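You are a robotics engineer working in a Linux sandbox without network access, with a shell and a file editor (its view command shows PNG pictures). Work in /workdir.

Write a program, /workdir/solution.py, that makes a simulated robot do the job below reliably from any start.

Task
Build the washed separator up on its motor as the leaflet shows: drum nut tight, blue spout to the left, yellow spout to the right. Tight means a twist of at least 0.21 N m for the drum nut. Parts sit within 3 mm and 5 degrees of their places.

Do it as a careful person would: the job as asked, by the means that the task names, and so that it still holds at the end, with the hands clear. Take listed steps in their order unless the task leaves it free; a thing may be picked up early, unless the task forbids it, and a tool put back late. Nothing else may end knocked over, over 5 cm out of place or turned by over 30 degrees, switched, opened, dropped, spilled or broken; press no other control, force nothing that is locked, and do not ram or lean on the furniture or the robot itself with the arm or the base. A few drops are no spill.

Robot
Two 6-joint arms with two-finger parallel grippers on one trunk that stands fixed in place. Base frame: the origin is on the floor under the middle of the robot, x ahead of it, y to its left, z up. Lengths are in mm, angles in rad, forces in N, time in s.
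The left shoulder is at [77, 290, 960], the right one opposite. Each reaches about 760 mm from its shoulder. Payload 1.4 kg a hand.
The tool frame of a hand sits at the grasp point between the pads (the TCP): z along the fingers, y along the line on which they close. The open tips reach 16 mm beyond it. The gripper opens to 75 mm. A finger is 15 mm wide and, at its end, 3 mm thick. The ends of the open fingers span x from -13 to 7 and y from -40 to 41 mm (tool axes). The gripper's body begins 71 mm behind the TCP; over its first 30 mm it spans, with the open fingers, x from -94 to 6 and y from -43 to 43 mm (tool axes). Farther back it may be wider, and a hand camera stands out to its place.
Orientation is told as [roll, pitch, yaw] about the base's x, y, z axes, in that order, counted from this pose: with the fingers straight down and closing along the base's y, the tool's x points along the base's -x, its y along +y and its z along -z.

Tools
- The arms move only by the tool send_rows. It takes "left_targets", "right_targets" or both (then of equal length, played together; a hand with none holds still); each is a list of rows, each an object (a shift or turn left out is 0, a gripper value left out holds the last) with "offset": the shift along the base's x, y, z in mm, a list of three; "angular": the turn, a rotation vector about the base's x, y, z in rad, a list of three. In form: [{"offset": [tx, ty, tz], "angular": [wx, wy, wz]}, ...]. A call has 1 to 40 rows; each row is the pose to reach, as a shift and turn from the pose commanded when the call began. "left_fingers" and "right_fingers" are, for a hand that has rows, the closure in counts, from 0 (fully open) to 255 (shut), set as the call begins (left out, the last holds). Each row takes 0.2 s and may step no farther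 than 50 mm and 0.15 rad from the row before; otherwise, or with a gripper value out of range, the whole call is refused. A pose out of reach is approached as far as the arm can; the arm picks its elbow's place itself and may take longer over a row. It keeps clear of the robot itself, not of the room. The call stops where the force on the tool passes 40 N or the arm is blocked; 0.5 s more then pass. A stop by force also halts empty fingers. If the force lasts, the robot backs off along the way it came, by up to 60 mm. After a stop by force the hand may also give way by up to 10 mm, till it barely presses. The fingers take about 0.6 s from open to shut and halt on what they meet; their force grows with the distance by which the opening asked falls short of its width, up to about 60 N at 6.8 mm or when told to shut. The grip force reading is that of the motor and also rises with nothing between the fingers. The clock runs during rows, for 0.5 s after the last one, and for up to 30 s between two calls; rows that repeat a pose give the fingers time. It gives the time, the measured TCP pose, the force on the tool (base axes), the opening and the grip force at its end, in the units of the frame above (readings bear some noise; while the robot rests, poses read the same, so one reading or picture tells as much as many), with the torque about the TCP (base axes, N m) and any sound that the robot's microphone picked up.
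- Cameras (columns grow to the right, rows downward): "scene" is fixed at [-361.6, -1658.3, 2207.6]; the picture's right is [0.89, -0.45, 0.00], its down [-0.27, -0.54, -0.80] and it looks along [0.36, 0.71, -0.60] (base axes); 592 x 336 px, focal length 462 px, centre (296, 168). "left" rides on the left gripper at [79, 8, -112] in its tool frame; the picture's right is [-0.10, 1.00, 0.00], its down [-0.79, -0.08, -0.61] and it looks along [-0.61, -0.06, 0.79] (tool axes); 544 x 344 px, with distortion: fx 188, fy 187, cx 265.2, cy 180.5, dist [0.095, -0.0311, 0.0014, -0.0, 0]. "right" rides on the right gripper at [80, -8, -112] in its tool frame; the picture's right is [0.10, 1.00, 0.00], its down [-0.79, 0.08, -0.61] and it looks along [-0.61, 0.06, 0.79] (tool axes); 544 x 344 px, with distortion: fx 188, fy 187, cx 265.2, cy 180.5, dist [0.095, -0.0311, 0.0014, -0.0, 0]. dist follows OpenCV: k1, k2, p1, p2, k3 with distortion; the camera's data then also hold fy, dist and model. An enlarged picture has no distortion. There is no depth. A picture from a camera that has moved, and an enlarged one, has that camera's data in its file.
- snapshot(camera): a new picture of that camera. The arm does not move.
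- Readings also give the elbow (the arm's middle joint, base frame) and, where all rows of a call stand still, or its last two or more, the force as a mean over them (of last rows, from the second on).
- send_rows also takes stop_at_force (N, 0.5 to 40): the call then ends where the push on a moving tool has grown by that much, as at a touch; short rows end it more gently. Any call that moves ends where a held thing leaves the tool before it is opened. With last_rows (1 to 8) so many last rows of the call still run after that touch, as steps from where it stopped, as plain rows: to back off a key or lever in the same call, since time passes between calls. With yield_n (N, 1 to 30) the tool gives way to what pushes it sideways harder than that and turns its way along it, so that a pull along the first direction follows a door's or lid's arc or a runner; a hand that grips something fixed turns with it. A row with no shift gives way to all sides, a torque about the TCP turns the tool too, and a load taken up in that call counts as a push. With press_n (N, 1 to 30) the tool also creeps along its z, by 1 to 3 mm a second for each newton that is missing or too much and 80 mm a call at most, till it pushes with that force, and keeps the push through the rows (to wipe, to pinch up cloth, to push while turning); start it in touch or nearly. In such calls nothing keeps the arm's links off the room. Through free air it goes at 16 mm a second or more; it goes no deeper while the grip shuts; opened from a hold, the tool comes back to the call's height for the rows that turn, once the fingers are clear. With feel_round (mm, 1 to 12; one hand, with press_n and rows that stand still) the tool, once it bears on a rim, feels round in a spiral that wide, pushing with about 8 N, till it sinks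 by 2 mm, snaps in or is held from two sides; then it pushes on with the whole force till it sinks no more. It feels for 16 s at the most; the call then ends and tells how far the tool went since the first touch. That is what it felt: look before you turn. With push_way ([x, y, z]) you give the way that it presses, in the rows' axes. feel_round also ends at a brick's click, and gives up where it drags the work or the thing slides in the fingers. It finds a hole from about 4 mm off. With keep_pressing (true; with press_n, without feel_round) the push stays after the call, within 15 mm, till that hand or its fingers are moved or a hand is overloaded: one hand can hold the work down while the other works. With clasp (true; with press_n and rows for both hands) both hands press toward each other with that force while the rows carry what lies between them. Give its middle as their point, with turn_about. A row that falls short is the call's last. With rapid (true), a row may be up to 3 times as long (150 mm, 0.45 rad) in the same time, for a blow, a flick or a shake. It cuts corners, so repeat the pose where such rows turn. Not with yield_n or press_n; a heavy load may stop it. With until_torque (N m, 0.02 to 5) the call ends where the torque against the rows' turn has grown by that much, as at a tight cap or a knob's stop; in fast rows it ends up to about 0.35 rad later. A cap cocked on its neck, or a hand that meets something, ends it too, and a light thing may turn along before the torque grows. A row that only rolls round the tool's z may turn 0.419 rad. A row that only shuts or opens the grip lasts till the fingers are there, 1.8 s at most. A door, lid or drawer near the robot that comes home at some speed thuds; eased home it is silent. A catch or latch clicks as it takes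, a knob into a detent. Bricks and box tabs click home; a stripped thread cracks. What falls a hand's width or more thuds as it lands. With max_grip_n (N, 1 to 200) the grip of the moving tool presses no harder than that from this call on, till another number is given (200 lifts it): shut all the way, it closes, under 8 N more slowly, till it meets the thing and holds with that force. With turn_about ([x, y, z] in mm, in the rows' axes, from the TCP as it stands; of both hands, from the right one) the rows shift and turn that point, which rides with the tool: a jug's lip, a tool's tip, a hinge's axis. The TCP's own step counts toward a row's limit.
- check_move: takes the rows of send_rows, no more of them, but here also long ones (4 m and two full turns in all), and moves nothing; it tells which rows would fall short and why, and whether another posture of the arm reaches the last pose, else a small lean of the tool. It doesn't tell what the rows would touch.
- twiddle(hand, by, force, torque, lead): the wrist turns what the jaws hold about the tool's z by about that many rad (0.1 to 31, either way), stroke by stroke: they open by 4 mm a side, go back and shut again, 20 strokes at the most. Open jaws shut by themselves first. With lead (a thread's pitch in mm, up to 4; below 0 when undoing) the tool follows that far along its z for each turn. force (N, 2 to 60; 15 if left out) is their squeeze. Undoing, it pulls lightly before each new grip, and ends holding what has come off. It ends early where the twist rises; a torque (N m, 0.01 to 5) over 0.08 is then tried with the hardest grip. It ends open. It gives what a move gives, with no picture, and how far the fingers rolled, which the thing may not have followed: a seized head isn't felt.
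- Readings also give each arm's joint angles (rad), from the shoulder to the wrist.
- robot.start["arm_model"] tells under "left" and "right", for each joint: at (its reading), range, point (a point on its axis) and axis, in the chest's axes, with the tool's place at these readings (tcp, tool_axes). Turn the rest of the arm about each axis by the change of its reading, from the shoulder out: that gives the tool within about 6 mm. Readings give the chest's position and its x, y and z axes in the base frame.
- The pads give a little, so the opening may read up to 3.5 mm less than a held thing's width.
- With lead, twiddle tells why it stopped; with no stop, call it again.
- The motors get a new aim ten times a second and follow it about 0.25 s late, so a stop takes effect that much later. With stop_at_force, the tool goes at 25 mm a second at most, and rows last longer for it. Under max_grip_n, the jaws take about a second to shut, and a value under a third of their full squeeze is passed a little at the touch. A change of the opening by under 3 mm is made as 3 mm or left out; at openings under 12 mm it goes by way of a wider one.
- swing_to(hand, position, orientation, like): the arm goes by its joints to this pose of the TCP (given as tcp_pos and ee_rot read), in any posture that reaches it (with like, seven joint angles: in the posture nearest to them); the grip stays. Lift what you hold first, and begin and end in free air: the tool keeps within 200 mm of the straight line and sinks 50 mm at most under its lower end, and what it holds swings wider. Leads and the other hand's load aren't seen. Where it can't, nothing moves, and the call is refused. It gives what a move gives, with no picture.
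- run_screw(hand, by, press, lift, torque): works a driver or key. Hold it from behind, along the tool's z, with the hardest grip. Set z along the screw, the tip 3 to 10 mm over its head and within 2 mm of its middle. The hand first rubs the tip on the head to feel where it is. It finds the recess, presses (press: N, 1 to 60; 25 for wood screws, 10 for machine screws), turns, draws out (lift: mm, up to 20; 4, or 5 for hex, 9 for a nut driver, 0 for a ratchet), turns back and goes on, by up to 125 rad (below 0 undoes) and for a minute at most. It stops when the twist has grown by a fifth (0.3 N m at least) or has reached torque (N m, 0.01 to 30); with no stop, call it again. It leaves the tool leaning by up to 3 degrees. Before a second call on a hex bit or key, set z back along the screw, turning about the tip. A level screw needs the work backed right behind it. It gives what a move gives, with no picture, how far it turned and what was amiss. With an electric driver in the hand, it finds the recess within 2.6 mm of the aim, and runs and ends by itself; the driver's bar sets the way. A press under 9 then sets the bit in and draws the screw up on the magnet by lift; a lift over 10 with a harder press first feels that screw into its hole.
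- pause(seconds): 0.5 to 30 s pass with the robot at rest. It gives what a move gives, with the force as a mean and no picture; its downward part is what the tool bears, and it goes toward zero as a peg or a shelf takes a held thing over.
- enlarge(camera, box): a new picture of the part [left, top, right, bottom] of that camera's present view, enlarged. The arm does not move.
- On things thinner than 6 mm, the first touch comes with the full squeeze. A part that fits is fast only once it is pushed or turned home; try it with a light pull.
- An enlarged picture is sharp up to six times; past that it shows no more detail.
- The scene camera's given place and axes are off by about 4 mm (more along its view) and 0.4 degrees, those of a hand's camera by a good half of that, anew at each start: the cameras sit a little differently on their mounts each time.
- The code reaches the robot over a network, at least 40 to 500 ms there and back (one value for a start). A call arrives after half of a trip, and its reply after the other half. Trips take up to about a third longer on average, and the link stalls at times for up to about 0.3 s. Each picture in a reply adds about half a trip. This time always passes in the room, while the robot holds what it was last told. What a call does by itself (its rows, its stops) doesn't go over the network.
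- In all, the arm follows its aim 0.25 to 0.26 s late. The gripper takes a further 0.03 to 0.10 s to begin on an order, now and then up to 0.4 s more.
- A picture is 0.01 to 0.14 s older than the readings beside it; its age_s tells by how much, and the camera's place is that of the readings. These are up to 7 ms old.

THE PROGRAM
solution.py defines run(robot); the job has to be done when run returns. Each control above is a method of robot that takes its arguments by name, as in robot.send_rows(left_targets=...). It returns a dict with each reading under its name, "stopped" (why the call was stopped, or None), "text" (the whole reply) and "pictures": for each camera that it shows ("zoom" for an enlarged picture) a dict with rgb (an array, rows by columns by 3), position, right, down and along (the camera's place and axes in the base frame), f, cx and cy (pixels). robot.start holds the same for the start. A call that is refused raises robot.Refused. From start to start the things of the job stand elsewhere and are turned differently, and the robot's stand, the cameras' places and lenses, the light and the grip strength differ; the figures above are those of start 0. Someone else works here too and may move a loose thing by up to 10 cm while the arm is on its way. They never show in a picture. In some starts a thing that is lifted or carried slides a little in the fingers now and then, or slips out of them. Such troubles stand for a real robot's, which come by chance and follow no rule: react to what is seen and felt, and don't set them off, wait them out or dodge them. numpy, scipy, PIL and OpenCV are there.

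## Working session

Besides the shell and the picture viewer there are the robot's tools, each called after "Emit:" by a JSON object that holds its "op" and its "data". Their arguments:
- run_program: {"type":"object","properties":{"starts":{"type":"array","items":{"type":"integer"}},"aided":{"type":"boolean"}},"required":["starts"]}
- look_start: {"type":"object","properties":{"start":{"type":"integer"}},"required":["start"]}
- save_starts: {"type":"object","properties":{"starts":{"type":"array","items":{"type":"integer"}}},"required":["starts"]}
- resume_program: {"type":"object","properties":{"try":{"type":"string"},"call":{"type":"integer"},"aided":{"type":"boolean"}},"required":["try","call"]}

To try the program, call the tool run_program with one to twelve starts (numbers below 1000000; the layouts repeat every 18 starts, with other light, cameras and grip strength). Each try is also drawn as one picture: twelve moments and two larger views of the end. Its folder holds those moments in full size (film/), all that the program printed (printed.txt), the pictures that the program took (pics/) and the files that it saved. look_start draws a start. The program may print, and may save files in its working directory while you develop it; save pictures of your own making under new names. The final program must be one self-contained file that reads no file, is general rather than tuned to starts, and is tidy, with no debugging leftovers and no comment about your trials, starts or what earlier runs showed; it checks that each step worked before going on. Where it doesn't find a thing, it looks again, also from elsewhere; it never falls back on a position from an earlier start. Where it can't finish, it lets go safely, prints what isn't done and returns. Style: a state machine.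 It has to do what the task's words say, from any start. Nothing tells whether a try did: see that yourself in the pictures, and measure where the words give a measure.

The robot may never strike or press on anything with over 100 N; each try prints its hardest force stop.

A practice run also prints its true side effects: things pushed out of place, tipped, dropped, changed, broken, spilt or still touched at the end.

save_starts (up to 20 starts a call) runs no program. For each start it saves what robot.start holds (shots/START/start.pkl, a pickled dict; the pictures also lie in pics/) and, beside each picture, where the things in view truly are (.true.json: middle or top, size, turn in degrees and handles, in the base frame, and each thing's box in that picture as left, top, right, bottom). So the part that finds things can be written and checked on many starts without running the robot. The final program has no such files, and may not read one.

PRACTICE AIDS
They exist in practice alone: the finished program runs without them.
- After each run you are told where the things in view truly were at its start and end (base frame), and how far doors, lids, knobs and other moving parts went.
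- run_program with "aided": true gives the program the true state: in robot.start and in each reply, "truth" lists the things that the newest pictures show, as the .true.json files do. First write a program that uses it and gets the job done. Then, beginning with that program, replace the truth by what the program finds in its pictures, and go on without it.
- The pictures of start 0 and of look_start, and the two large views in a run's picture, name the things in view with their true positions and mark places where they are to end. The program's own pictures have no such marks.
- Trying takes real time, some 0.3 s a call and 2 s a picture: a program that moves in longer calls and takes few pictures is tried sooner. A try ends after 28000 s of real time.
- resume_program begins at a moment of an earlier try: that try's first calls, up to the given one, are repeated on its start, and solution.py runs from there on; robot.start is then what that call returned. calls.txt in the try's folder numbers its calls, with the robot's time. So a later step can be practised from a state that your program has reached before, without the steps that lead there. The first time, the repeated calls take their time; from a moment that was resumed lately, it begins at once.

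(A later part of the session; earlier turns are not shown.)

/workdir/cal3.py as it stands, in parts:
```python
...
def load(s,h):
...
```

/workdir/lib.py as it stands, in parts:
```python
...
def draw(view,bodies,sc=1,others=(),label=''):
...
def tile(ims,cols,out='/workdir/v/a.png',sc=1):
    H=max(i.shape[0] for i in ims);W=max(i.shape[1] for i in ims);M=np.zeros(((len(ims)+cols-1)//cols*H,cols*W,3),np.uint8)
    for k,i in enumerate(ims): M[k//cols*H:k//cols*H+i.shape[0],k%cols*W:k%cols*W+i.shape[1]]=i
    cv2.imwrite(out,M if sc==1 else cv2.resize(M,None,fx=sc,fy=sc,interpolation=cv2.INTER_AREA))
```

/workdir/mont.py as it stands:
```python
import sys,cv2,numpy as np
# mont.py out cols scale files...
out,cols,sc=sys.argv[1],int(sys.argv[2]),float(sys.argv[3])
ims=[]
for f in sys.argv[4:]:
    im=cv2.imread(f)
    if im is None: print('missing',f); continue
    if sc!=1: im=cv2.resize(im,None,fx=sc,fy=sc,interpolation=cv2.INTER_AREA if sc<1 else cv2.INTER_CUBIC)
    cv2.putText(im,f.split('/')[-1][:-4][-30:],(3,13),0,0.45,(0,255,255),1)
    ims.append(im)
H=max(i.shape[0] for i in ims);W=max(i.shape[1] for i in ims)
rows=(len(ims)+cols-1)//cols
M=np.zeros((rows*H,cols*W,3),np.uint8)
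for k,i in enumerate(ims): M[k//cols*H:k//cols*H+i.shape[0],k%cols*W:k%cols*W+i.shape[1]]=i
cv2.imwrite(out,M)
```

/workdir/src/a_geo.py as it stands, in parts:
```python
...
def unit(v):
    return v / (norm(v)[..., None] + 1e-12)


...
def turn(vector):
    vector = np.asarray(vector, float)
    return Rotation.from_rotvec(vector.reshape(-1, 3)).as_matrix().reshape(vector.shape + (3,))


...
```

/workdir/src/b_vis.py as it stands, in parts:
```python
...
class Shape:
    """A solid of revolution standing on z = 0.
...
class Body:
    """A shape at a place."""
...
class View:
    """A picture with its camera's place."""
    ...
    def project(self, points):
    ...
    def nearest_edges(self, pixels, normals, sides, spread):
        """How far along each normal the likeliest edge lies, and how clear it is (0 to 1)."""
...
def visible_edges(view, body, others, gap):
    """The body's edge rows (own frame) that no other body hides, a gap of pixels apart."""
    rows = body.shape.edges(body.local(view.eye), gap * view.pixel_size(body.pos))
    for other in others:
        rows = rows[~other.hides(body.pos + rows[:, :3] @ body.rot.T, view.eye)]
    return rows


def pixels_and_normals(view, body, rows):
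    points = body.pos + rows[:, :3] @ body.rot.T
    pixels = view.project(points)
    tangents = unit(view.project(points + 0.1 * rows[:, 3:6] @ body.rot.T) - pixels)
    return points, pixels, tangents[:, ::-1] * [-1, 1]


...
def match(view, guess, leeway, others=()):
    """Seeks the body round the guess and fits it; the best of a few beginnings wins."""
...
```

```bash
cd /workdir/runs/007_start7 && python3 ../../mont.py ../../v/a.png 3 1 div0.png div1.png disc0.png ring0.png ring1.png plug0.png plug1.png float0.png float1.png nut0.png nut1.png nutw.png && python3 ../../mont.py ../../v/b.png 3 1 motor0.png motor1.png spindle0.png base0.png base1.png cover0.png blue0.png blue1.png yellow0.png yellow1.png bowl0.png bowl1.png chamber0.png chamber1.png hand0.png hand1.png hand2.png; cat ../../geom.py ../../m1.py ../../meas.py
```

```text
# measure rims: multi-view, free pose per view, free r/z
from vis import *
from kin import *
from scipy.optimize import least_squares
import pickle
np.set_printoptions(precision=2,suppress=True,linewidth=200)
def search(view,sh,pos,R,span):
    eye=R.T@(view.eye-pos); d=np.linalg.norm(eye); P,T,I=sh.outline(eye,4*d/view.f[0])
    gx=cv2.Sobel(view.img,cv2.CV_32F,1,0)/4; gy=cv2.Sobel(view.img,cv2.CV_32F,0,1)/4; m=view.img.mean(2)+30
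    a,b,c=(gx*gx).sum(2),(gx*gy).sum(2),(gy*gy).sum(2); g=np.sqrt(a+c)/m; w=g/(g+.25)/(a+c+1e-3)*(view.hidden==0)
    F=cv2.GaussianBlur(np.dstack([(a-c)*w,2*b*w]),(0,0),1.5)
    best=None
    for k in np.linspace(.86,1.14,15):
        p=view.eye+(pos-view.eye)*k
        uv=view.project(p+P@R.T); t=unit(view.project(p+(P+.1*T)@R.T)-uv); an=2*np.arctan2(t[:,0],-t[:,1])
        uv=np.rint(uv).astype(int); pad=span+900
        G=cv2.copyMakeBorder(F,pad,pad,pad,pad,cv2.BORDER_CONSTANT); S=0
        for (u,v),x in zip(uv+pad,an):
            W=G[v-span:v+span+1,u-span:u+span+1]; S=S+W[...,0]*np.cos(x)+W[...,1]*np.sin(x)
        v,u=np.unravel_index(S.argmax(),S.shape)
        if best is None or S.max()>best[0]: best=(S.max(),p,u-span,v-span)
    s,p,u,v=best; c=view.axes.T@(p-view.eye); c2=c+np.array([u,v,0])*c[2]/view.f[0]
    W=turn(np.cross(unit(view.axes@c),unit(view.axes@c2)))
    return view.eye+W@(p-view.eye),W@R
def measure(views,poss,sh,fix,span=100,tie=(),sig=(5,3,3,2,1.5,1,1),poses=None):
    poses=poses or [search(v,sh,np.array(p,float),np.eye(3),span) for v,p in zip(views,poss)]
    rims0=sh.rims.copy(); n=len(rims0)
    for it,sg in enumerate(sig):
        obs=[]
        for v,(p,R) in zip(views,poses):
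            eye=R.T@(v.eye-p); sh.rims,keep=rims0,sh.rims; P,T,I=sh.outline(eye,4*np.linalg.norm(eye)/v.f[0]); sh.rims=keep
            k=I<n;P,T,I=P[k],T[k],I[k]; D=unit(P*[1,1,0]); P=D*sh.rims[I,:1]+sh.rims[I,1:2]*[0,0,1]
            uv=v.project(p+P@R.T); t=unit(v.project(p+(P+.1*T)@R.T)-uv); nr=t[:,::-1]*[1,-1]
            off,w=peaks(v,uv,nr,int(2.5*sg)+1,sg); w=w*v.free(uv)
            obs.append((D,I,uv+off[:,None]*nr,nr,w))
        def res(x,full=False):
            rm=x[:2*n].reshape(n,2); o=[]
            for k,(v,(p,R),(D,I,q,nr,w)) in enumerate(zip(views,poses,obs)):
                d=x[2*n+5*k:][:5]; P=D*rm[I,:1]+rm[I,1:2]*[0,0,1]
                o.append(((v.project(p+d[:3]+P@(turn([d[3]/100,d[4]/100,0])@R).T)-q)*nr).sum(1)*w)
            if full: return o
            pr=(rm-rims0)*(.3 if it>1 else 5)
            for i,j in fix: pr[i,j]*=300
            return np.concatenate(o+[pr.ravel(),[30*(rm[a,j]-rm[b,j]) for a,b,j in tie]])
        f=least_squares(lambda x:(lambda r:np.r_[np.sign(r[:-2*n-len(tie)])*np.sqrt(np.log1p((r[:-2*n-len(tie)]/(.4*sg))**2))*.4*sg,r[-2*n-len(tie):]])(res(x)),np.r_[sh.rims.ravel(),np.zeros(5*len(views))],max_nfev=15)
        x=f.x; out=res(x,True); sh.rims=x[:2*n].reshape(n,2)
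        poses=[(p+x[2*n+5*k:][:3],turn([*x[2*n+5*k+3:][:2]/100,0])@R) for k,(p,R) in enumerate(poses)]
    e=np.concatenate(out);I=np.concatenate([o[1] for o in obs]);w=np.concatenate([o[4] for o in obs])
    print('  '+'; '.join(f'{r:.2f},{z:.2f} ({((I==i)&(w>0)&(abs(e)<.7)).sum()}/{(I==i).sum()})' for i,(r,z) in enumerate(sh.rims)))
    print('  tilt',[np.degrees(R[:2,2]).round(1).tolist() for p,R in poses],[p.round(1).tolist() for p,R in poses])
    ims=[]
    for v,(p,R),(D,I,q,nr,w) in zip(views,poses,obs):
        ims.append(draw(v,[p+(D*sh.rims[I,:1]+sh.rims[I,1:2]*[0,0,1])@R.T]))
    return ims,poses
from geom import *
L=dict(pickle.load(open('runs/004_start7/log.pkl','rb')))
Z=lambda n:View(L[n]['pictures']['zoom'])
ims=[]
print('disc');sh=Shape([(29,0),(14.5,17),(9,17),(9,15.5),(14,15.5),(27.5,0)],[(29,0),(14.5,17),(9,17)])
ims+=measure([Z('disc')],[(472,-225,750)],sh,[(0,0),(0,1)],tie=[(1,2,1)])[0]
print('cover');sh=Shape([(34.5,0),(34.5,18),(17,40),(17,48),(9.3,48),(9.3,38),(32,17),(32,0)],[(34.5,18),(17,40),(17,48),(9.3,48),(34.5,0)])
ims+=measure([Z('cover')],[(347,2,730)],sh,[(0,0),(2,1)],tie=[(2,3,1),(1,2,0),(0,4,0)])[0]
print('base');sh=Shape([(0,0),(35,0),(35,10),(30,10),(30,12),(27,12),(14.5,27),(8.5,27),(8.5,80),(7,83),(5.5,83),(5.5,40),(0,40)],[(35,10),(30,12),(27,12),(14.5,27),(8.5,27),(7,83),(5.5,83),(35,0)])
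ims+=measure([Z('base')],[(412,113,730)],sh,[(0,0),(5,1)],tie=[(1,2,1),(3,4,1),(5,6,1),(0,7,0)])[0]
print('chamber');sh=Shape([(0,5),(50,0),(58,8),(58,12),(28,12),(28,43),(26,43),(26,12),(0,12)],[(58,12),(28,43),(26,43),(28,12),(3.5,12),(26,12)])
ims+=measure([Z('chamber')],[(364,619,730)],sh,[(0,0),(1,1)],tie=[(1,2,1)])[0]
print('blue');sh=Shape([(58,0),(58,34),(51,34),(51,5),(42,5),(42,12),(40,12),(40,0)],[(58,34),(51,34),(40,12),(42,12),(58,6)])
ims+=measure([Z('blue')],[(371,273,730)],sh,[(0,0),(0,1)],tie=[(0,1,1),(2,3,1),(0,4,0)])[0]
print('yellow');sh=Shape([(58,0),(58,50),(51,50),(51,5),(42,5),(42,12),(40,12),(40,0)],[(58,50),(51,50),(40,12),(42,12),(58,6)])
ims+=measure([Z('yellow')],[(601,267,730)],sh,[(0,0),(0,1)],tie=[(0,1,1),(2,3,1),(0,4,0)])[0]
print('motor');sh=Shape([(0,0),(72,0),(58,110),(51,110),(51,90),(0,90)],[(58,110),(51,110),(14,92),(4,105),(51,90)])
ims+=measure([Z('motor1'),Z('motor2')],[(535,105,730)]*2,sh,[(0,0),(0,1)],tie=[(0,1,1),(1,4,0)],span=130)[0]
print('bowl');sh=Shape([(0,0),(26,0),(83,60),(83,78),(80,78),(78,50),(50,25),(0,25)],[(83,78),(80,78),(9,30),(6,30)])
ims+=measure([Z('bowl')],[(562,488,730)],sh,[(0,0),(0,1)],tie=[(0,1,1),(2,3,1)])[0]
cv2.imwrite('v/a.png',np.vstack([np.hstack(ims[i:i+3]) for i in(0,3,6)]))
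import numpy as np, cv2, pickle
from scipy.optimize import least_squares
from scipy.spatial.transform import Rotation as Rot
np.set_printoptions(precision=2,suppress=True,linewidth=200)
def grid(p,out,sc=2.5,box=None):
    im=p['rgb'][:,:,::-1].astype(np.float32)/255
    im=(im**0.7*255).astype(np.uint8)
    if box is None: box=(0,0,im.shape[1],im.shape[0])
    im=cv2.resize(im[box[1]:box[3],box[0]:box[2]],None,fx=sc,fy=sc,interpolation=cv2.INTER_CUBIC)
    for x in range((box[0]+19)//20*20,box[2],20):
        X=int((x-box[0]+.5)*sc); cv2.line(im,(X,0),(X,6),(0,255,255)); cv2.putText(im,str(x),(X-10,18),0,.35,(0,255,255))
    for y in range((box[1]+19)//20*20,box[3],20):
        Y=int((y-box[1]+.5)*sc); cv2.line(im,(0,Y),(6,Y),(0,255,255)); cv2.putText(im,str(y),(8,Y+4),0,.35,(0,255,255))
    if out: cv2.imwrite(out,im)
    return im
```

View /workdir/v/a.png

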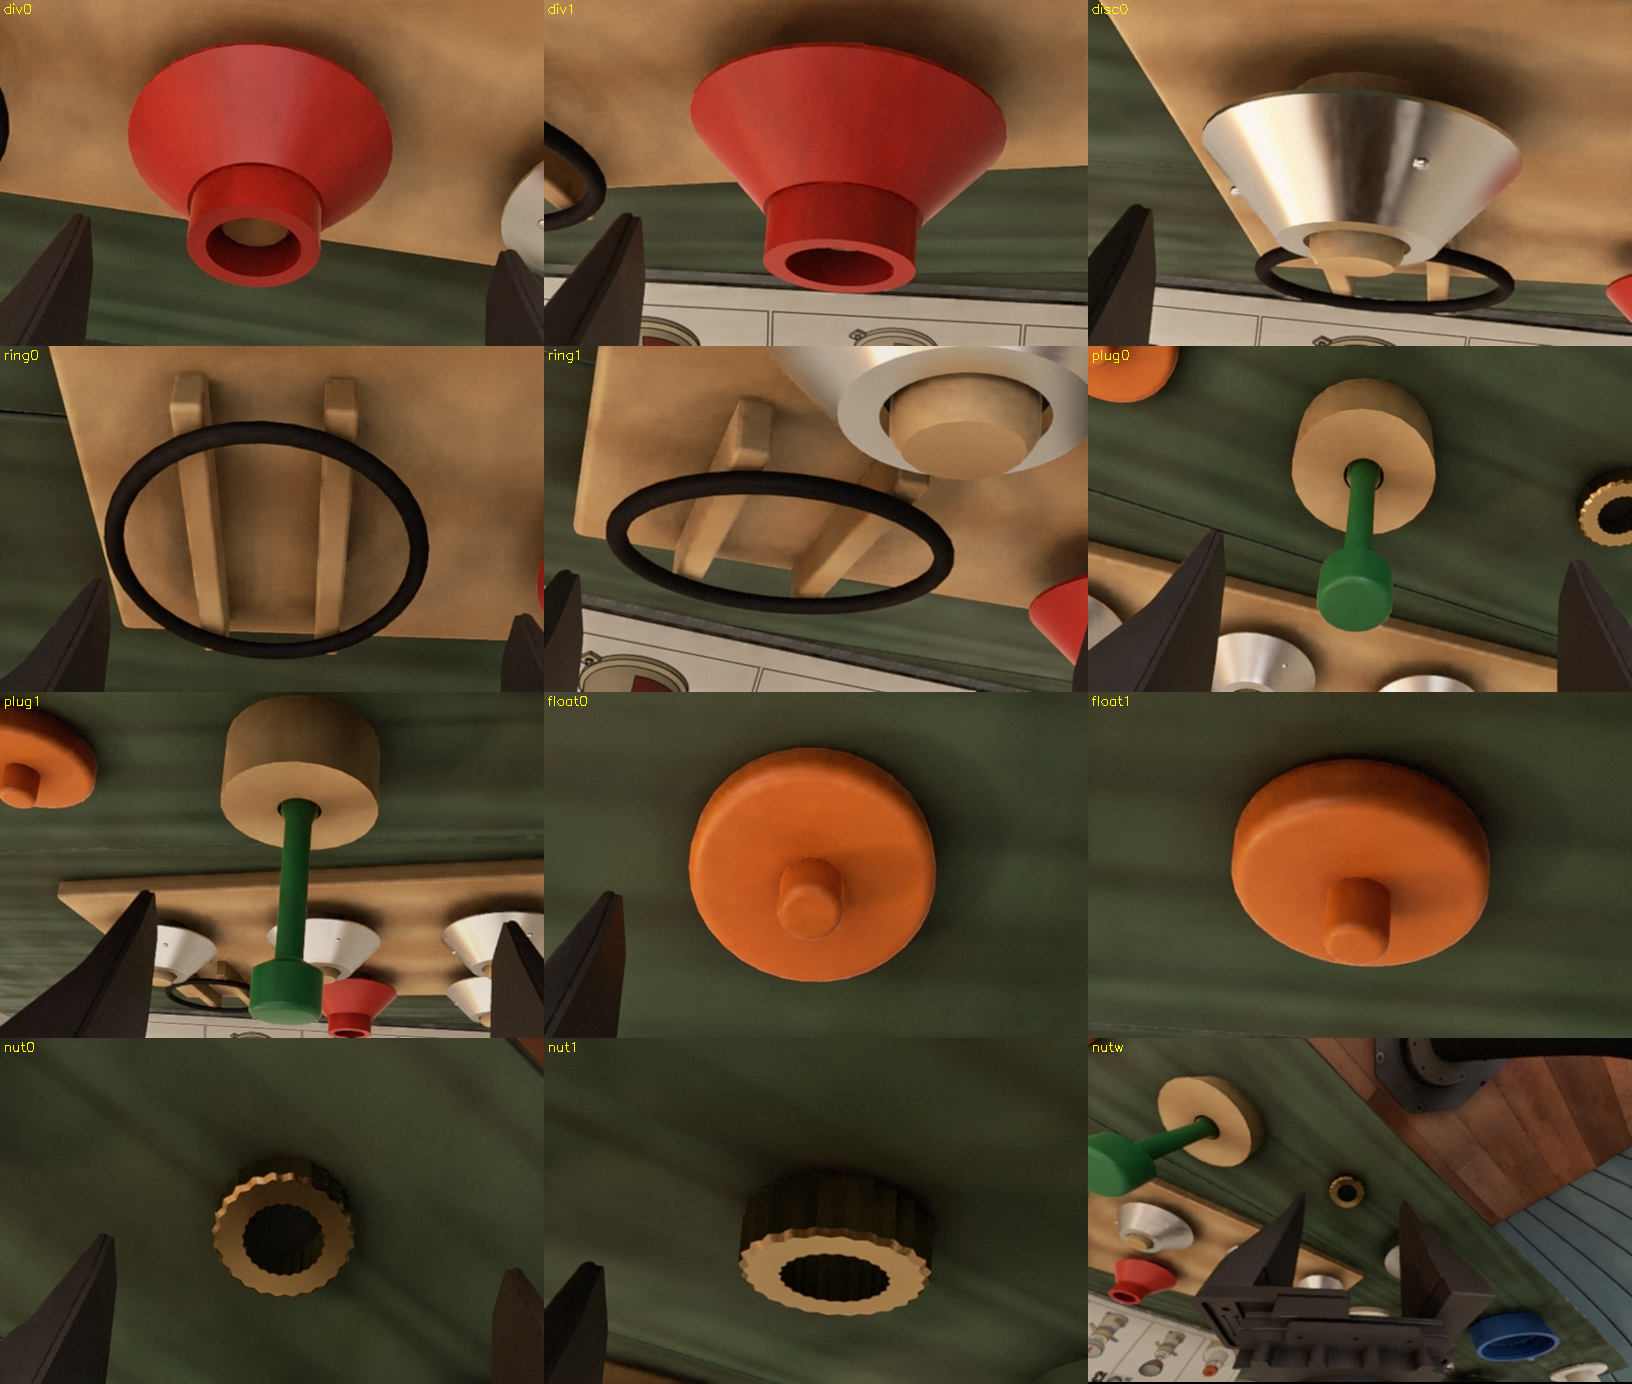

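View /workdir/v/b.png

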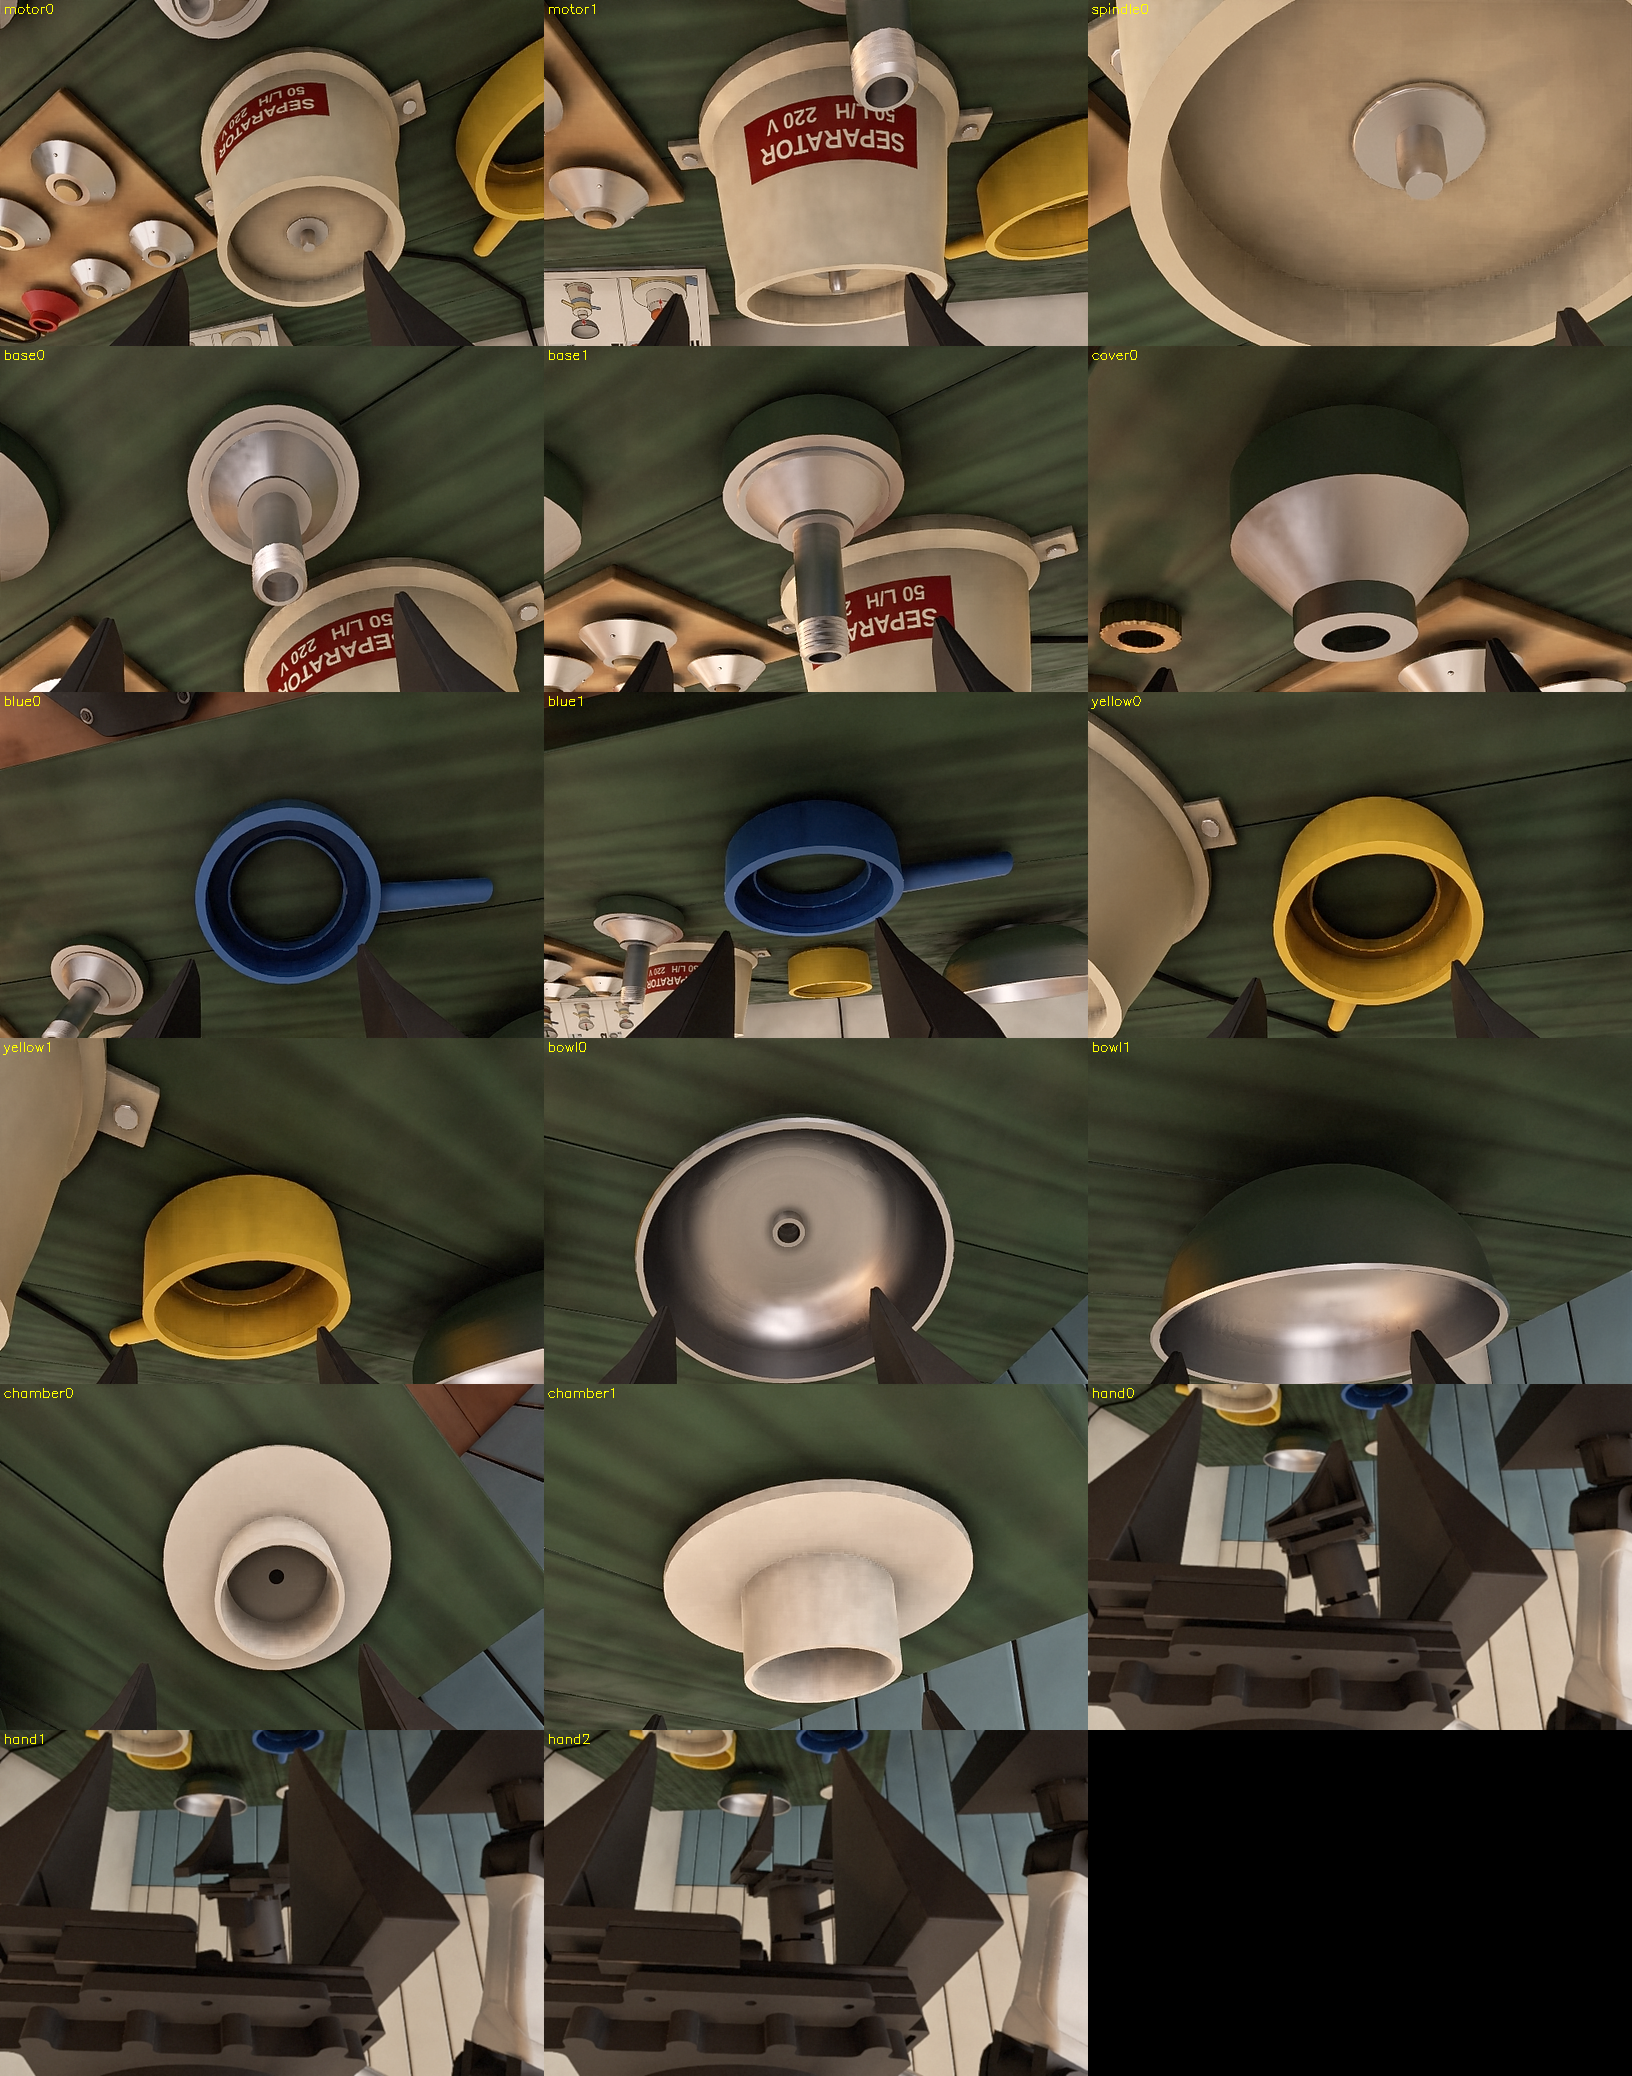

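```bash
cd /workdir && cat > gm.py <<'EOF'
import os; os.environ['OMP_NUM_THREADS']='1'
exec(open('/workdir/lib.py').read())
from scipy.optimize import least_squares
def mkview(d):
    v=View.__new__(View); v.__dict__.update(d); v.maps={}; v.image=cv2.GaussianBlur(v.rgb.astype(np.float32),(0,0),0.7); return v
def load7():
    L=pickle.load(open('/workdir/runs/007_start7/log.pkl','rb'))
    return {l[0]:(mkview(l[2]),l[3]) for l in L if len(l)>2}
def measure(views,pos,sh,fix=(),tie=(),sig=(6,4,3,2,1.5,1,1),others=(),lee=(4,4,2,.01),zsig=1.0):
    rims0=sh.rims[:,:2].copy(); n=len(rims0); rm=rims0.copy()
    fits=[match(v,Body(sh,pos),lee,others) for v in views]
    poses=[(f.pos,f.rot) for f in fits]
    for it,sg in enumerate(sig):
        obs=[]
        for v,(p,R) in zip(views,poses):
            b=Body(sh,p,R); keep=sh.rims.copy(); fl=sh.flanks; sh.flanks=np.zeros((0,5)); sh.rims[:,3]=np.arange(n)
            rows=visible_edges(v,b,others,4); sh.rims=keep; sh.flanks=fl
            I=rows[:,7].astype(int); D=unit(rows[:,:3]*FLAT); rows[:,:3]=D*rm[I,:1]+rm[I,1:2]*UP
            P,uv,nr=pixels_and_normals(v,b,rows)
            outward=v.project(P+0.1*D@R.T)-uv
            off,w=v.nearest_edges(uv,nr,rows[:,6]*np.sign((outward*nr).sum(1)),sg); w=w*(v.at(v.hidden,uv)==0)
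            obs.append((D,I,uv+off[:,None]*nr,nr,w))
        def res(x,full=False):
            r=x[:2*n].reshape(n,2); o=[]; pr2=[]
            for k,(v,(p,R),(D,I,q,nr,w)) in enumerate(zip(views,poses,obs)):
                d=x[2*n+5*k:][:5]; P=D*r[I,:1]+r[I,1:2]*UP; RR=turn([d[3]/100,d[4]/100,0])@R
                o.append(((v.project(p+d[:3]+P@RR.T)-q)*nr).sum(1)*w)
                pr2+=[RR[:2,2]/.004*1.5,[(p[2]+d[2]-pos[2])/zsig*1.5],(p[:2]+d[:2]-np.mean([pp[0][:2]+x[2*n+5*kk:][:2] for kk,pp in enumerate(poses)],0))/.7*1.5]
            if full: return o
            pr=(r-rims0)*(.3 if it>1 else 2)
            for i,j in fix: pr[i,j]*=300
            e=np.concatenate(o); e=np.sign(e)*np.sqrt(np.log1p((e/(.4*sg))**2))*.4*sg
            return np.concatenate([e,pr.ravel(),[30*(r[a,j]-r[b,j]) for a,b,j in tie]]+pr2)
        x=least_squares(res,np.r_[rm.ravel(),np.zeros(5*len(views))],max_nfev=15).x
        out=res(x,True); rm=x[:2*n].reshape(n,2)
        poses=[(p+x[2*n+5*k:][:3],turn([*x[2*n+5*k+3:][:2]/100,0])@R) for k,(p,R) in enumerate(poses)]
    e=np.concatenate(out);I=np.concatenate([o[1] for o in obs]);w=np.concatenate([o[4] for o in obs])
    print('  '+'; '.join(f'{r:.2f},{z:.2f} ({((I==i)&(w>0.25)&(abs(e)<.7)).sum()}/{(I==i).sum()})' for i,(r,z) in enumerate(rm)))
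    print('  tilt',[np.degrees(R[:2,2]).round(1).tolist() for p,R in poses],[(p-pos).round(1).tolist() for p,R in poses])
    ims=[]
    for v,(p,R),(D,I,q,nr,w) in zip(views,poses,obs):
        im=draw(v,[])
        for u,vv in v.project(p+(D*rm[I,:1]+rm[I,1:2]*UP)@R.T): cv2.circle(im,(int(u*16),int(vv*16)),10,(0,255,0),-1,cv2.LINE_AA,4)
        ims.append(im)
    return ims,poses
def S(profile,rims,flanks=()): return Shape('x',profile,[(*r,0,1)[:2]+((r[2],1) if len(r)>2 else (0,1)) for r in rims],flanks)
EOF
cat > m3.py <<'EOF'
exec(open('gm.py').read())
V=load7(); ims=[]
def go(name,names,sh,fix=(),tie=(),dz=0,**k):
    print(name); r=measure([V[n][0] for n in names],V[names[0]][1]+dz*UP,sh,fix,tie,**k); ims.extend(r[0]); return r[1]
go('div',['div0','div1'],S([(29,0),(13.3,17),(13.3,27),(9.7,27),(9.7,17),(12,15),(27,0)],[(29,0),(13.3,17),(13.3,27),(9.7,27)]),[(0,0),(0,1)],[(1,2,0),(2,3,1)])
go('float',['float0','float1'],S([(0,0),(23.5,0),(23.5,8),(22,10),(6,10),(6,21),(5,22),(0,22)],[(23.5,1),(23.2,9),(6,10),(5.5,21.7)]),[(0,0)],[])
go('nut',['nut0','nut1'],S([(8.5,0),(15,0),(15,12),(8.5,12)],[(15,12,1),(8.5,12,-1),(15,0)]),[(2,1)],[(0,1,1),(0,2,0)],lee=(8,8,2,.01))
go('plug',['plug0','plug1'],S([(0,-5),(25,-5),(25,25),(4.5,25),(4.5,75),(11,75),(11,90),(0,90)],[(25,-5),(25,25),(7,25),(11,76),(10.5,89.7)]),[(0,1)],[(0,1,0),(1,2,1)])
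go('chamber',['chamber0','chamber1'],S([(0,0),(51,0),(51,6),(58,6),(58,9),(28.5,9),(28.5,43),(26.4,43),(26.4,9),(0,9)],[(58,6),(58,9),(28.5,43),(26.4,43),(28.5,9),(3.9,9),(26.4,9)]),[(0,0),(2,1)],[(0,1,0),(2,3,1),(2,4,0),(3,6,0),(1,4,1),(5,6,1)])
go('bowl',['bowl0','bowl1'],S([(0,0),(26,0),(26,20),(55,22),(78,45),(83,78),(80,78),(75,45),(55,25),(9,25),(9,28),(0,28)],[(83,78),(80,78),(9,28),(6,28)]),[(0,0),(0,1)],[(0,1,1),(2,3,1)])
go('motor',['motor0','motor1'],S([(0,0),(74,0),(74,8),(69,10),(58,110),(52,110),(52,90),(14,90),(14,91),(5,91),(4,104),(0,104)],[(58,110),(52,110),(13.6,91.3),(74,0),(74,8),(52,90),(69,10)]),[(0,0),(3,1)],[(0,1,1),(1,5,0)],lee=(8,8,3,.01))
tile(ims,4,sc=.8)
EOF
python3 m3.py
```

```text
div
  29.00,-0.00 (174/215); 13.46,16.32 (62/97); 13.47,26.72 (191/207); 9.62,26.71 (144/150)
  tilt [[-0.1, -0.0], [-0.0, -0.0]] [[1.0, 0.4, -0.7], [-0.3, -0.2, -0.5]]
float
  23.50,1.16 (136/151); 23.54,8.74 (195/290); 6.05,10.62 (39/45); 5.67,21.19 (52/89)
  tilt [[-0.0, -0.0], [-0.1, 0.0]] [[2.3, -0.9, -0.6], [2.4, -0.9, 0.6]]
nut
  15.02,12.10 (153/235); 9.22,12.10 (129/132); 15.03,0.00 (60/112)
  tilt [[0.0, 0.0], [0.0, -0.0]] [[-2.8, 1.7, 0.1], [-2.5, 2.0, 0.3]]
plug
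  26.05,-5.00 (99/99); 26.05,19.07 (197/202); 7.33,19.08 (46/46); 10.69,76.17 (35/43); 10.83,89.54 (68/90)
  tilt [[-0.1, 0.0], [0.0, 0.0]] [[0.5, 0.6, -0.5], [0.5, 1.0, 0.5]]
chamber
  58.00,6.07 (113/113); 58.04,10.20 (273/303); 29.53,43.00 (164/196); 26.79,43.01 (152/182); 29.53,10.20 (61/74); 3.82,9.10 (8/12); 26.79,9.09 (23/40)
  tilt [[0.0, -0.1], [0.1, -0.2]] [[-3.0, 3.0, 2.7], [-2.4, 1.4, 2.8]]
bowl
  83.00,78.00 (86/340); 80.35,78.03 (195/340); 8.72,25.81 (12/20); 5.55,25.81 (9/13)
  tilt [[-0.1, -0.2], [-0.2, -0.1]] [[0.2, 3.6, 4.8], [-1.0, 4.2, 0.5]]
motor
  58.00,105.67 (217/262); 51.82,105.66 (188/235); 13.60,87.37 (31/32); 75.88,0.00 (101/121); 76.12,0.47 (113/171); 51.82,85.54 (64/96); 66.97,-0.83 (36/118)
  tilt [[-0.0, -0.1], [0.1, -0.2]] [[1.3, 12.8, -0.3], [0.9, 13.5, 0.1]]
```

View /workdir/v/a.png

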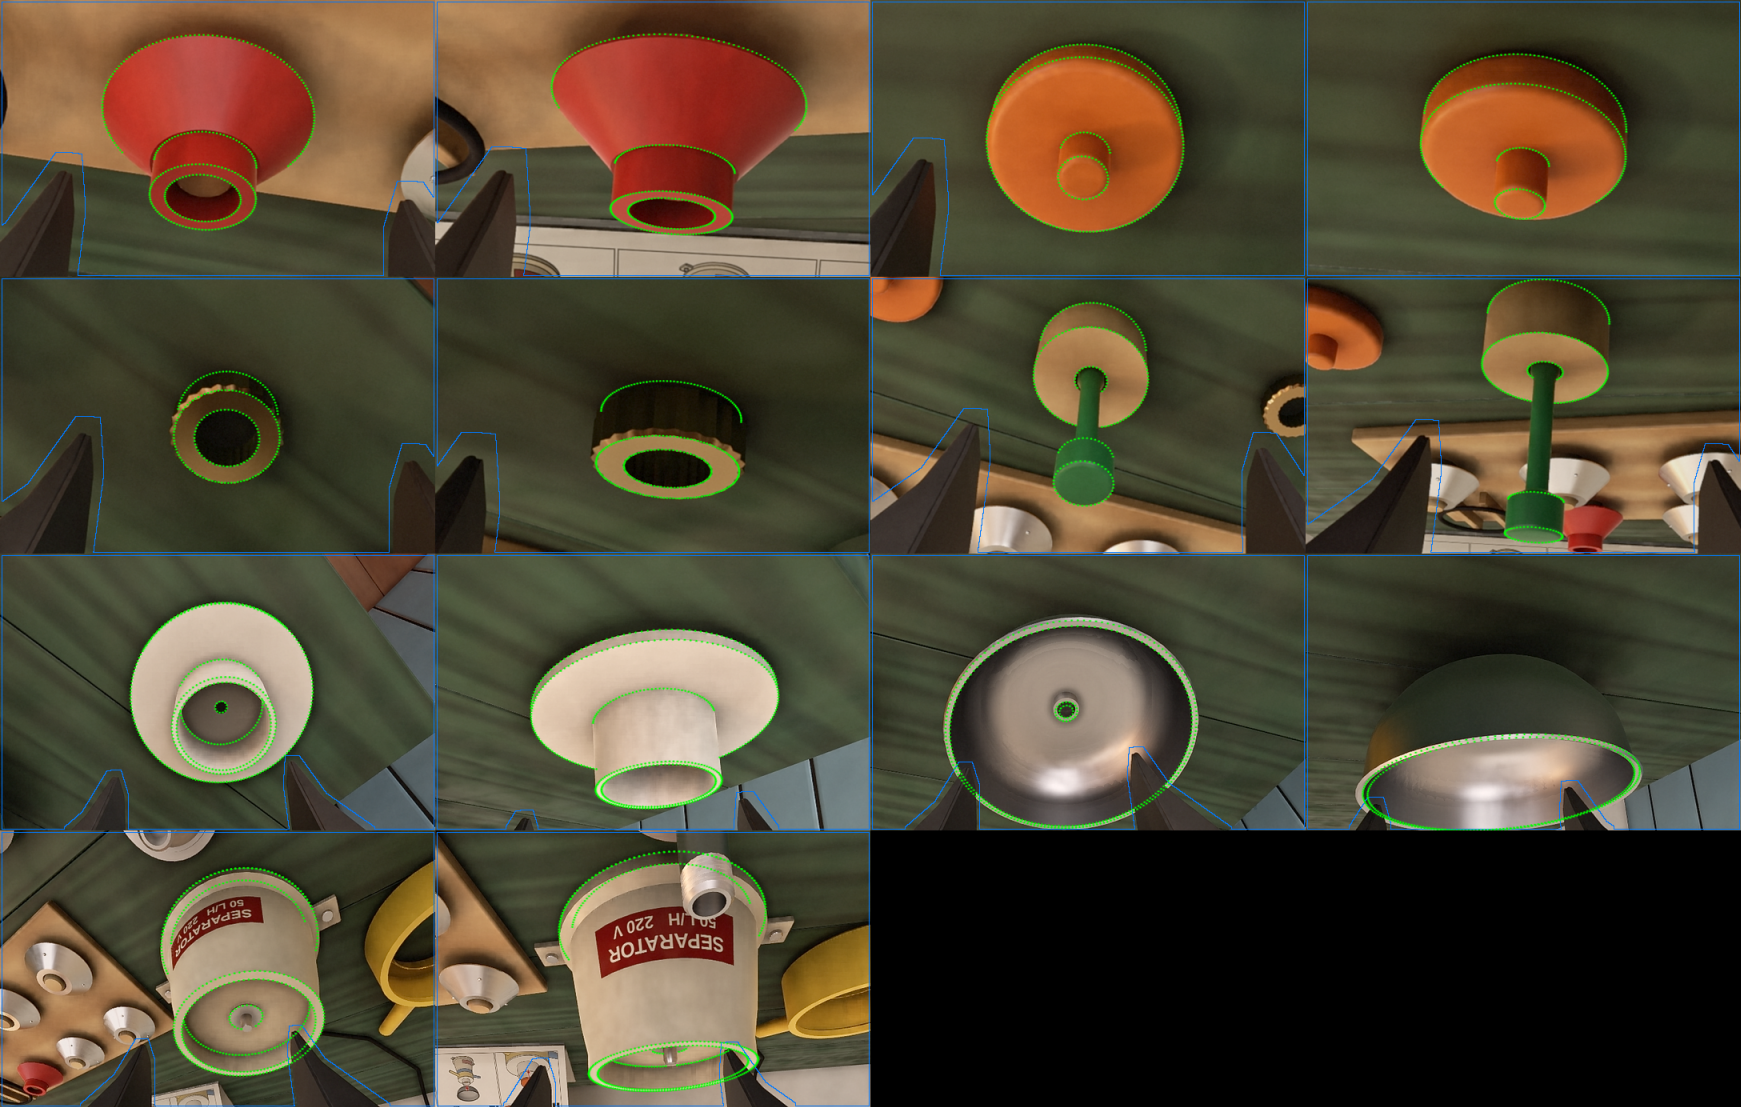

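```bash
cd /workdir && head -40 runs/007_start7/printed.txt; head -c 1500 runs/007_start7/calls.txt; python3 - <<'EOF'
import cv2,numpy as np
ims=[cv2.imread(f'/workdir/runs/007_start7/hand{k}.png')[30:260,170:350] for k in range(3)]
ims=[cv2.resize((255*(i/255.)**.55).astype(np.uint8),None,fx=3,fy=3,interpolation=cv2.INTER_CUBIC)[::-1,::-1] for i in ims]
cv2.imwrite('/workdir/v/a.png',np.hstack(ims))
import pickle
L=pickle.load(open('/workdir/v/layouts.pkl','rb'))
for k,(m,T) in L.items():
    print(k,np.round(m[:2]).astype(int).tolist(),' '.join(f"{t['name'].split()[-1][:5] if 'spout' not in t['name'] else t['name'][:4]}({t['centre'][0]:.0f},{t['centre'][1]:.0f}"+(f",{t['yaw']:.0f}°" if 'spout' in t['name'] else '')+')' for t in T if 'disc' not in t['name']))
print(T[0], set(t['name'] for t in T))
EOF
```

```text
right [ 542.54 -213.6   797.99] [None, None, None] [-0.43 -0.71  1.06] [-2.54 -0.58 -3.24] [-1.02 -0.9  -2.23] [ 0.61 -0.21  0.78]
right [ 519.44 -200.67  799.72] [None, None, None] [-0.47 -1.56  1.01] [-0.24 -1.01 -1.3 ] [ 0.44  0.85 -0.5 ] [-0.06  0.87  0.38]
right [ 550.66 -298.69  787.26] [None, None, None] [-0.53  0.89  1.26] [-1.2  -0.16 -2.44] [-1.01  0.24 -2.16] [0.76 0.21 2.07]
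right [ 509.56 -314.74  789.54] [None, None, None] [-1.12  0.55  0.94] [ 0.85 -0.2  -0.33] [ 0.25  0.26 -0.45] [0.05 0.09 0.94]
right [ 429.9  -302.45  790.14] [None, None, None] [-1.62 -0.63 -1.07] [0.66 0.8  0.56] [-0.38 -0.43 -0.39] [-0.36 -0.05 -0.44]
right [ 304.75 -218.91  866.75] [None, None, None] [-0.78 -1.07  0.21] [-0.54 -0.04 -0.45] [-0.69 -0.41 -0.15] [1.2  0.72 0.68]
right [ 281.57 -192.41  831.82] [None, None, None] [-1.1  -0.54 -0.42] [-0.54 -0.55 -0.66] [-0.2   0.56 -0.1 ] [0.49 0.33 0.57]
right [ 330.13 -302.57  787.71] [None, None, None] [-0.55 -0.07  0.67] [-0.53 -0.03 -0.59] [-0.53 -0.3  -0.46] [ 0.36 -0.41  0.2 ]
right [ 305.22 -301.5   774.89] [None, None, None] [ 0.43 -0.8  41.77] [ 0.33 -0.8  41.77] [ 0.33 -0.8  41.77] [ 0.33 -0.8  41.67]
right [ 323.05 -109.17  782.71] [None, None, None] [-0.26 -0.73 -2.12] [ 0.33 -0.89 -1.8 ] [-0.37  0.58 -1.12] [-0.36 -0.51 -0.62]
right [ 302.47 -123.24  769.89] [None, None, None] [-0.15 -1.85 -2.94] [-2.77 -1.33 -3.73] [-0.46 -0.47 -0.67] [0.66 0.42 0.72]
left [482.05 107.63 909.1 ] [None, None, None] [-0.23  0.99 -0.68] [ 1.03  1.34 -0.64] [-0.35 -0.89  0.38] [-0.42  0.21 -0.68]
left [436.43  82.5  874.29] [None, None, None] [0.   0.68 0.37] [-1.37  0.09 -3.26] [ 0.33 -0.61  0.9 ] [-0.1  -0.16 -0.87]
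left [523.9   89.39 889.17] [None, None, None] [-0.2  -0.96  0.52] [-0.58 -0.22 -1.37] [-0.78  0.26 -1.63] [-0.28 -0.32  0.43]
left [395.98 112.82 862.15] [None, None, None] [ 0.99  0.95 -0.34] [-0.72  0.23 -0.97] [ 0.36 -0.72  0.97] [ 0.2  -0.04 -0.42]
left [363.65 129.98 836.51] [None, None, None] [-0.21  0.2  -0.36] [ 1.04 -0.59  0.12] [-0.52  0.23 -0.53] [-0.14  0.04 -0.27]
left [318.4   20.63 809.16] [None, None, None] [-0.23  0.89  0.24] [-0.89  1.   -2.48] [ 0.04  0.6  -1.34] [ 0.33 -0.58  0.05]
left [362.52 268.06 847.79] [None, None, None] [-0.35 -0.32 -0.72] [-1.19  0.2  -1.51] [ 0.85 -0.51  0.43] [ 0.14  0.08 -0.24]
left [324.18 271.12 814.46] [None, None, None] [-0.77  0.49 -1.78] [-0.43 -0.05 -1.08] [-0.2   0.11  0.17] [-0.2   0.11  0.17]
left [560.95 261.75 858.38] [None, None, None] [-0.84 -1.39 -0.69] [-1.06  0.21 -0.49] [-1.02 -0.12 -0.69] [ 1.06 -0.21 -0.15]
left [553.23 229.47 836.27] [None, None, None] [-0.55  1.   -0.69] [ 0.24 -0.08  0.05] [ 0.24 -0.08  0.05] [ 0.24 -0.08  0.05]
left [527.52 466.89 892.81] [None, None, None] [ 0.77 -0.7   0.79] [-0.36 -0.37 -0.23] [-0.24 -0.08 -0.56] [-0.53  0.14 -2.22]
left [480.78 449.37 849.32] [None, None, None] [-0.53  0.18 -0.91] [-0.35 -0.35 -0.58] [0.06 0.29 0.26] [ 0.35 -0.44  0.48]
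left [366.14 610.12 843.1 ] [None, None, None] [-0.46 -1.26 -0.47] [-1.04 -0.23 -1.31] [ 0.15 -0.36 -0.12] [1.94 2.29 0.38]
left [332.41 574.71 813.89] [None, None, None] [-0.27 -0.44 -0.14] [-1.43 -0.7  -2.47] [-0.89 -0.73 -1.29] [1.18 1.59 1.57]
1 3.2 s send_rows
2 5.5 s send_rows
3 5.6 s enlarge
4 8.8 s send_rows
5 8.9 s enlarge
6 13.7 s send_rows
7 13.9 s enlarge
8 17.2 s send_rows
9 18.4 s send_rows
10 21.3 s send_rows
11 23.0 s send_rows
12 24.0 s send_rows
13 25.1 s send_rows
14 26.1 s send_rows
15 26.3 s enlarge
16 27.9 s send_rows
17 29.9 s send_rows
18 31.6 s send_rows
19 32.7 s send_rows
20 33.8 s send_rows
21 34.9 s send_rows
22 35.1 s enlarge
23 36.6 s send_rows
24 38.6 s send_rows
25 40.5 s send_rows
26 41.5 s send_rows
27 42.6 s send_rows
28 43.7 s send_rows
29 43.8 s enlarge
30 45.5 s send_rows
31 48.1 s send_rows
32 50.0 s send_rows
33 51.1 s send_rows
34 52.1 s send_rows
35 53.2 s send_rows
36 53.3 s enlarge
37 55.1 s send_rows
38 56.8 s send_rows
39 58.7 s send_rows
40 59.8 s send_rows
41 60.9 s send_rows
42 62.0 s send_rows
43 62.1 s enlarge
44 63.9 s send_rows
45 66.1 s send_rows
46 67.4 s send_rows
47 68.5 s send_rows
48 69.5 s send_rows
49 70.8 s send_rows
50 70.9 s enlarge
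51 72.4 s send_rows
52 74.6 s send_rows
53 76.1 s send_rows
54 77.2 s send_rows
55 78.3 s send_rows
56 79.3 s send_rows
57 79.5 s enlarge
58 81.1 s send_rows
59 83.3 s send_rows
60 85.2 s send_rows
61 86.2 s send_rows
62 87.4 s send_rows
63 88.5 s send_rows
64 88.6 s snapshot
65 89.0 s enlarge
66 90.7 s send_rows
67 92.8 s send_rows
68 94.2 s send_rows
69 95.1 s send_rows
70 96.0 s send_rows
71 96.9 s send_rows
72 97.0 s enlarge
73 98.8 s send_rows
74 101.4 s send_rows
75 103.3 s send_rows
76 104.5 s send_rows
77 105.5 s send_0 [647, 143] base(345,120) ring(607,-364) cover(339,-24) skim(423,337,89°) crea(741,218,1°) chamb(344,565) float(409,-380) bowl(618,567) plug(399,-225)
1 [542, 102] base(398,138) ring(555,-309) cover(358,9) skim(348,346,90°) crea(713,226,20°) chamb(413,589) float(306,-112) bowl(609,441) plug(355,-266)
2 [536, 104] base(380,136) ring(570,-333) cover(348,-143) skim(408,331,98°) crea(687,234,-10°) chamb(477,550) float(395,-411) bowl(662,429) plug(326,-285)
3 [545, 109] base(431,150) ring(590,-349) cover(380,34) skim(462,285,-2°) crea(690,302,4°) chamb(371,526) float(332,-364) bowl(688,488) plug(347,-245)
4 [541, -202] base(396,-190) ring(591,-606) cover(360,-301) skim(376,63,106°) crea(587,-5,13°) chamb(454,316) float(340,-683) bowl(644,191) plug(404,-429)
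5 [435, 193] base(331,241) ring(521,-214) cover(208,65) skim(313,405,91°) crea(504,386,-179°) chamb(317,591) float(326,25) bowl(565,612) plug(339,-207)
6 [549, 107] base(374,155) ring(596,-327) cover(344,43) skim(352,314,88°) crea(579,257,-21°) chamb(353,554) float(387,-146) bowl(673,525) plug(369,-228)
7 [544, 89] base(412,113) ring(565,-308) cover(347,2) skim(377,312,82°) crea(638,253,-21°) chamb(364,619) float(338,-312) bowl(562,488) plug(347,-216)
8 [538, 144] base(366,181) ring(557,-294) cover(362,68) skim(384,355,99°) crea(582,280,178°) chamb(427,547) float(318,-317) bowl(645,484) plug(354,-191)
9 [548, -104] base(378,-219) ring(618,-507) cover(350,-87) skim(428,80,97°) crea(666,48,-37°) chamb(348,310) float(372,-617) bowl(640,293) plug(346,-446)
10 [510, 149] base(464,329) ring(526,-261) cover(318,36) skim(338,343,89°) crea(632,284,-92°) chamb(352,551) float(285,-65) bowl(605,532) plug(326,-238)
11 [549, 103] base(405,140) ring(619,-324) cover(400,9) skim(412,325,72°) crea(626,272,-27°) chamb(470,528) float(397,-353) bowl(664,538) plug(317,-282)
12 [545, 107] base(441,148) ring(612,-303) cover(332,97) skim(375,304,90°) crea(715,260,171°) chamb(365,477) float(448,-425) bowl(661,508) plug(340,-275)
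13 [534, 96] base(352,136) ring(578,-308) cover(348,31) skim(382,308,93°) crea(616,296,18°) chamb(428,540) float(378,-212) bowl(692,527) plug(354,-302)
14 [541, 153] base(359,130) ring(562,-288) cover(324,-25) skim(375,354,90°) crea(644,367,-13°) chamb(394,532) float(354,-146) bowl(590,592) plug(376,-235)
15 [538, 93] base(433,118) ring(625,-330) cover(390,12) skim(393,304,88°) crea(577,257,-3°) chamb(464,510) float(339,-77) bowl(687,562) plug(399,-255)
16 [617, 230] base(369,185) ring(570,-274) cover(377,92) skim(394,351,81°) crea(597,291,161°) chamb(415,653) float(357,-97) bowl(685,589) plug(362,-188)
17 [605, 178] base(314,184) ring(568,-247) cover(348,14) skim(367,357,74°) crea(622,326,-169°) chamb(327,564) float(380,-351) bowl(643,564) plug(352,-202)
{'name': 'drum base', 'centre': [314.0, 184.0, 771.0], 'size': [70.0, 70.0, 83.0], 'yaw': 14.0, 'tilt': 0, 'foot_top_z': [730.0, 813.0], 'box': [546, 108, 587, 148]} {'rubber ring', 'milk plug', 'drum cover', 'drum base', 'cone disc', 'dividing disc', 'cream spout', 'milk bowl', 'float chamber', 'skim milk spout', 'float'}
```

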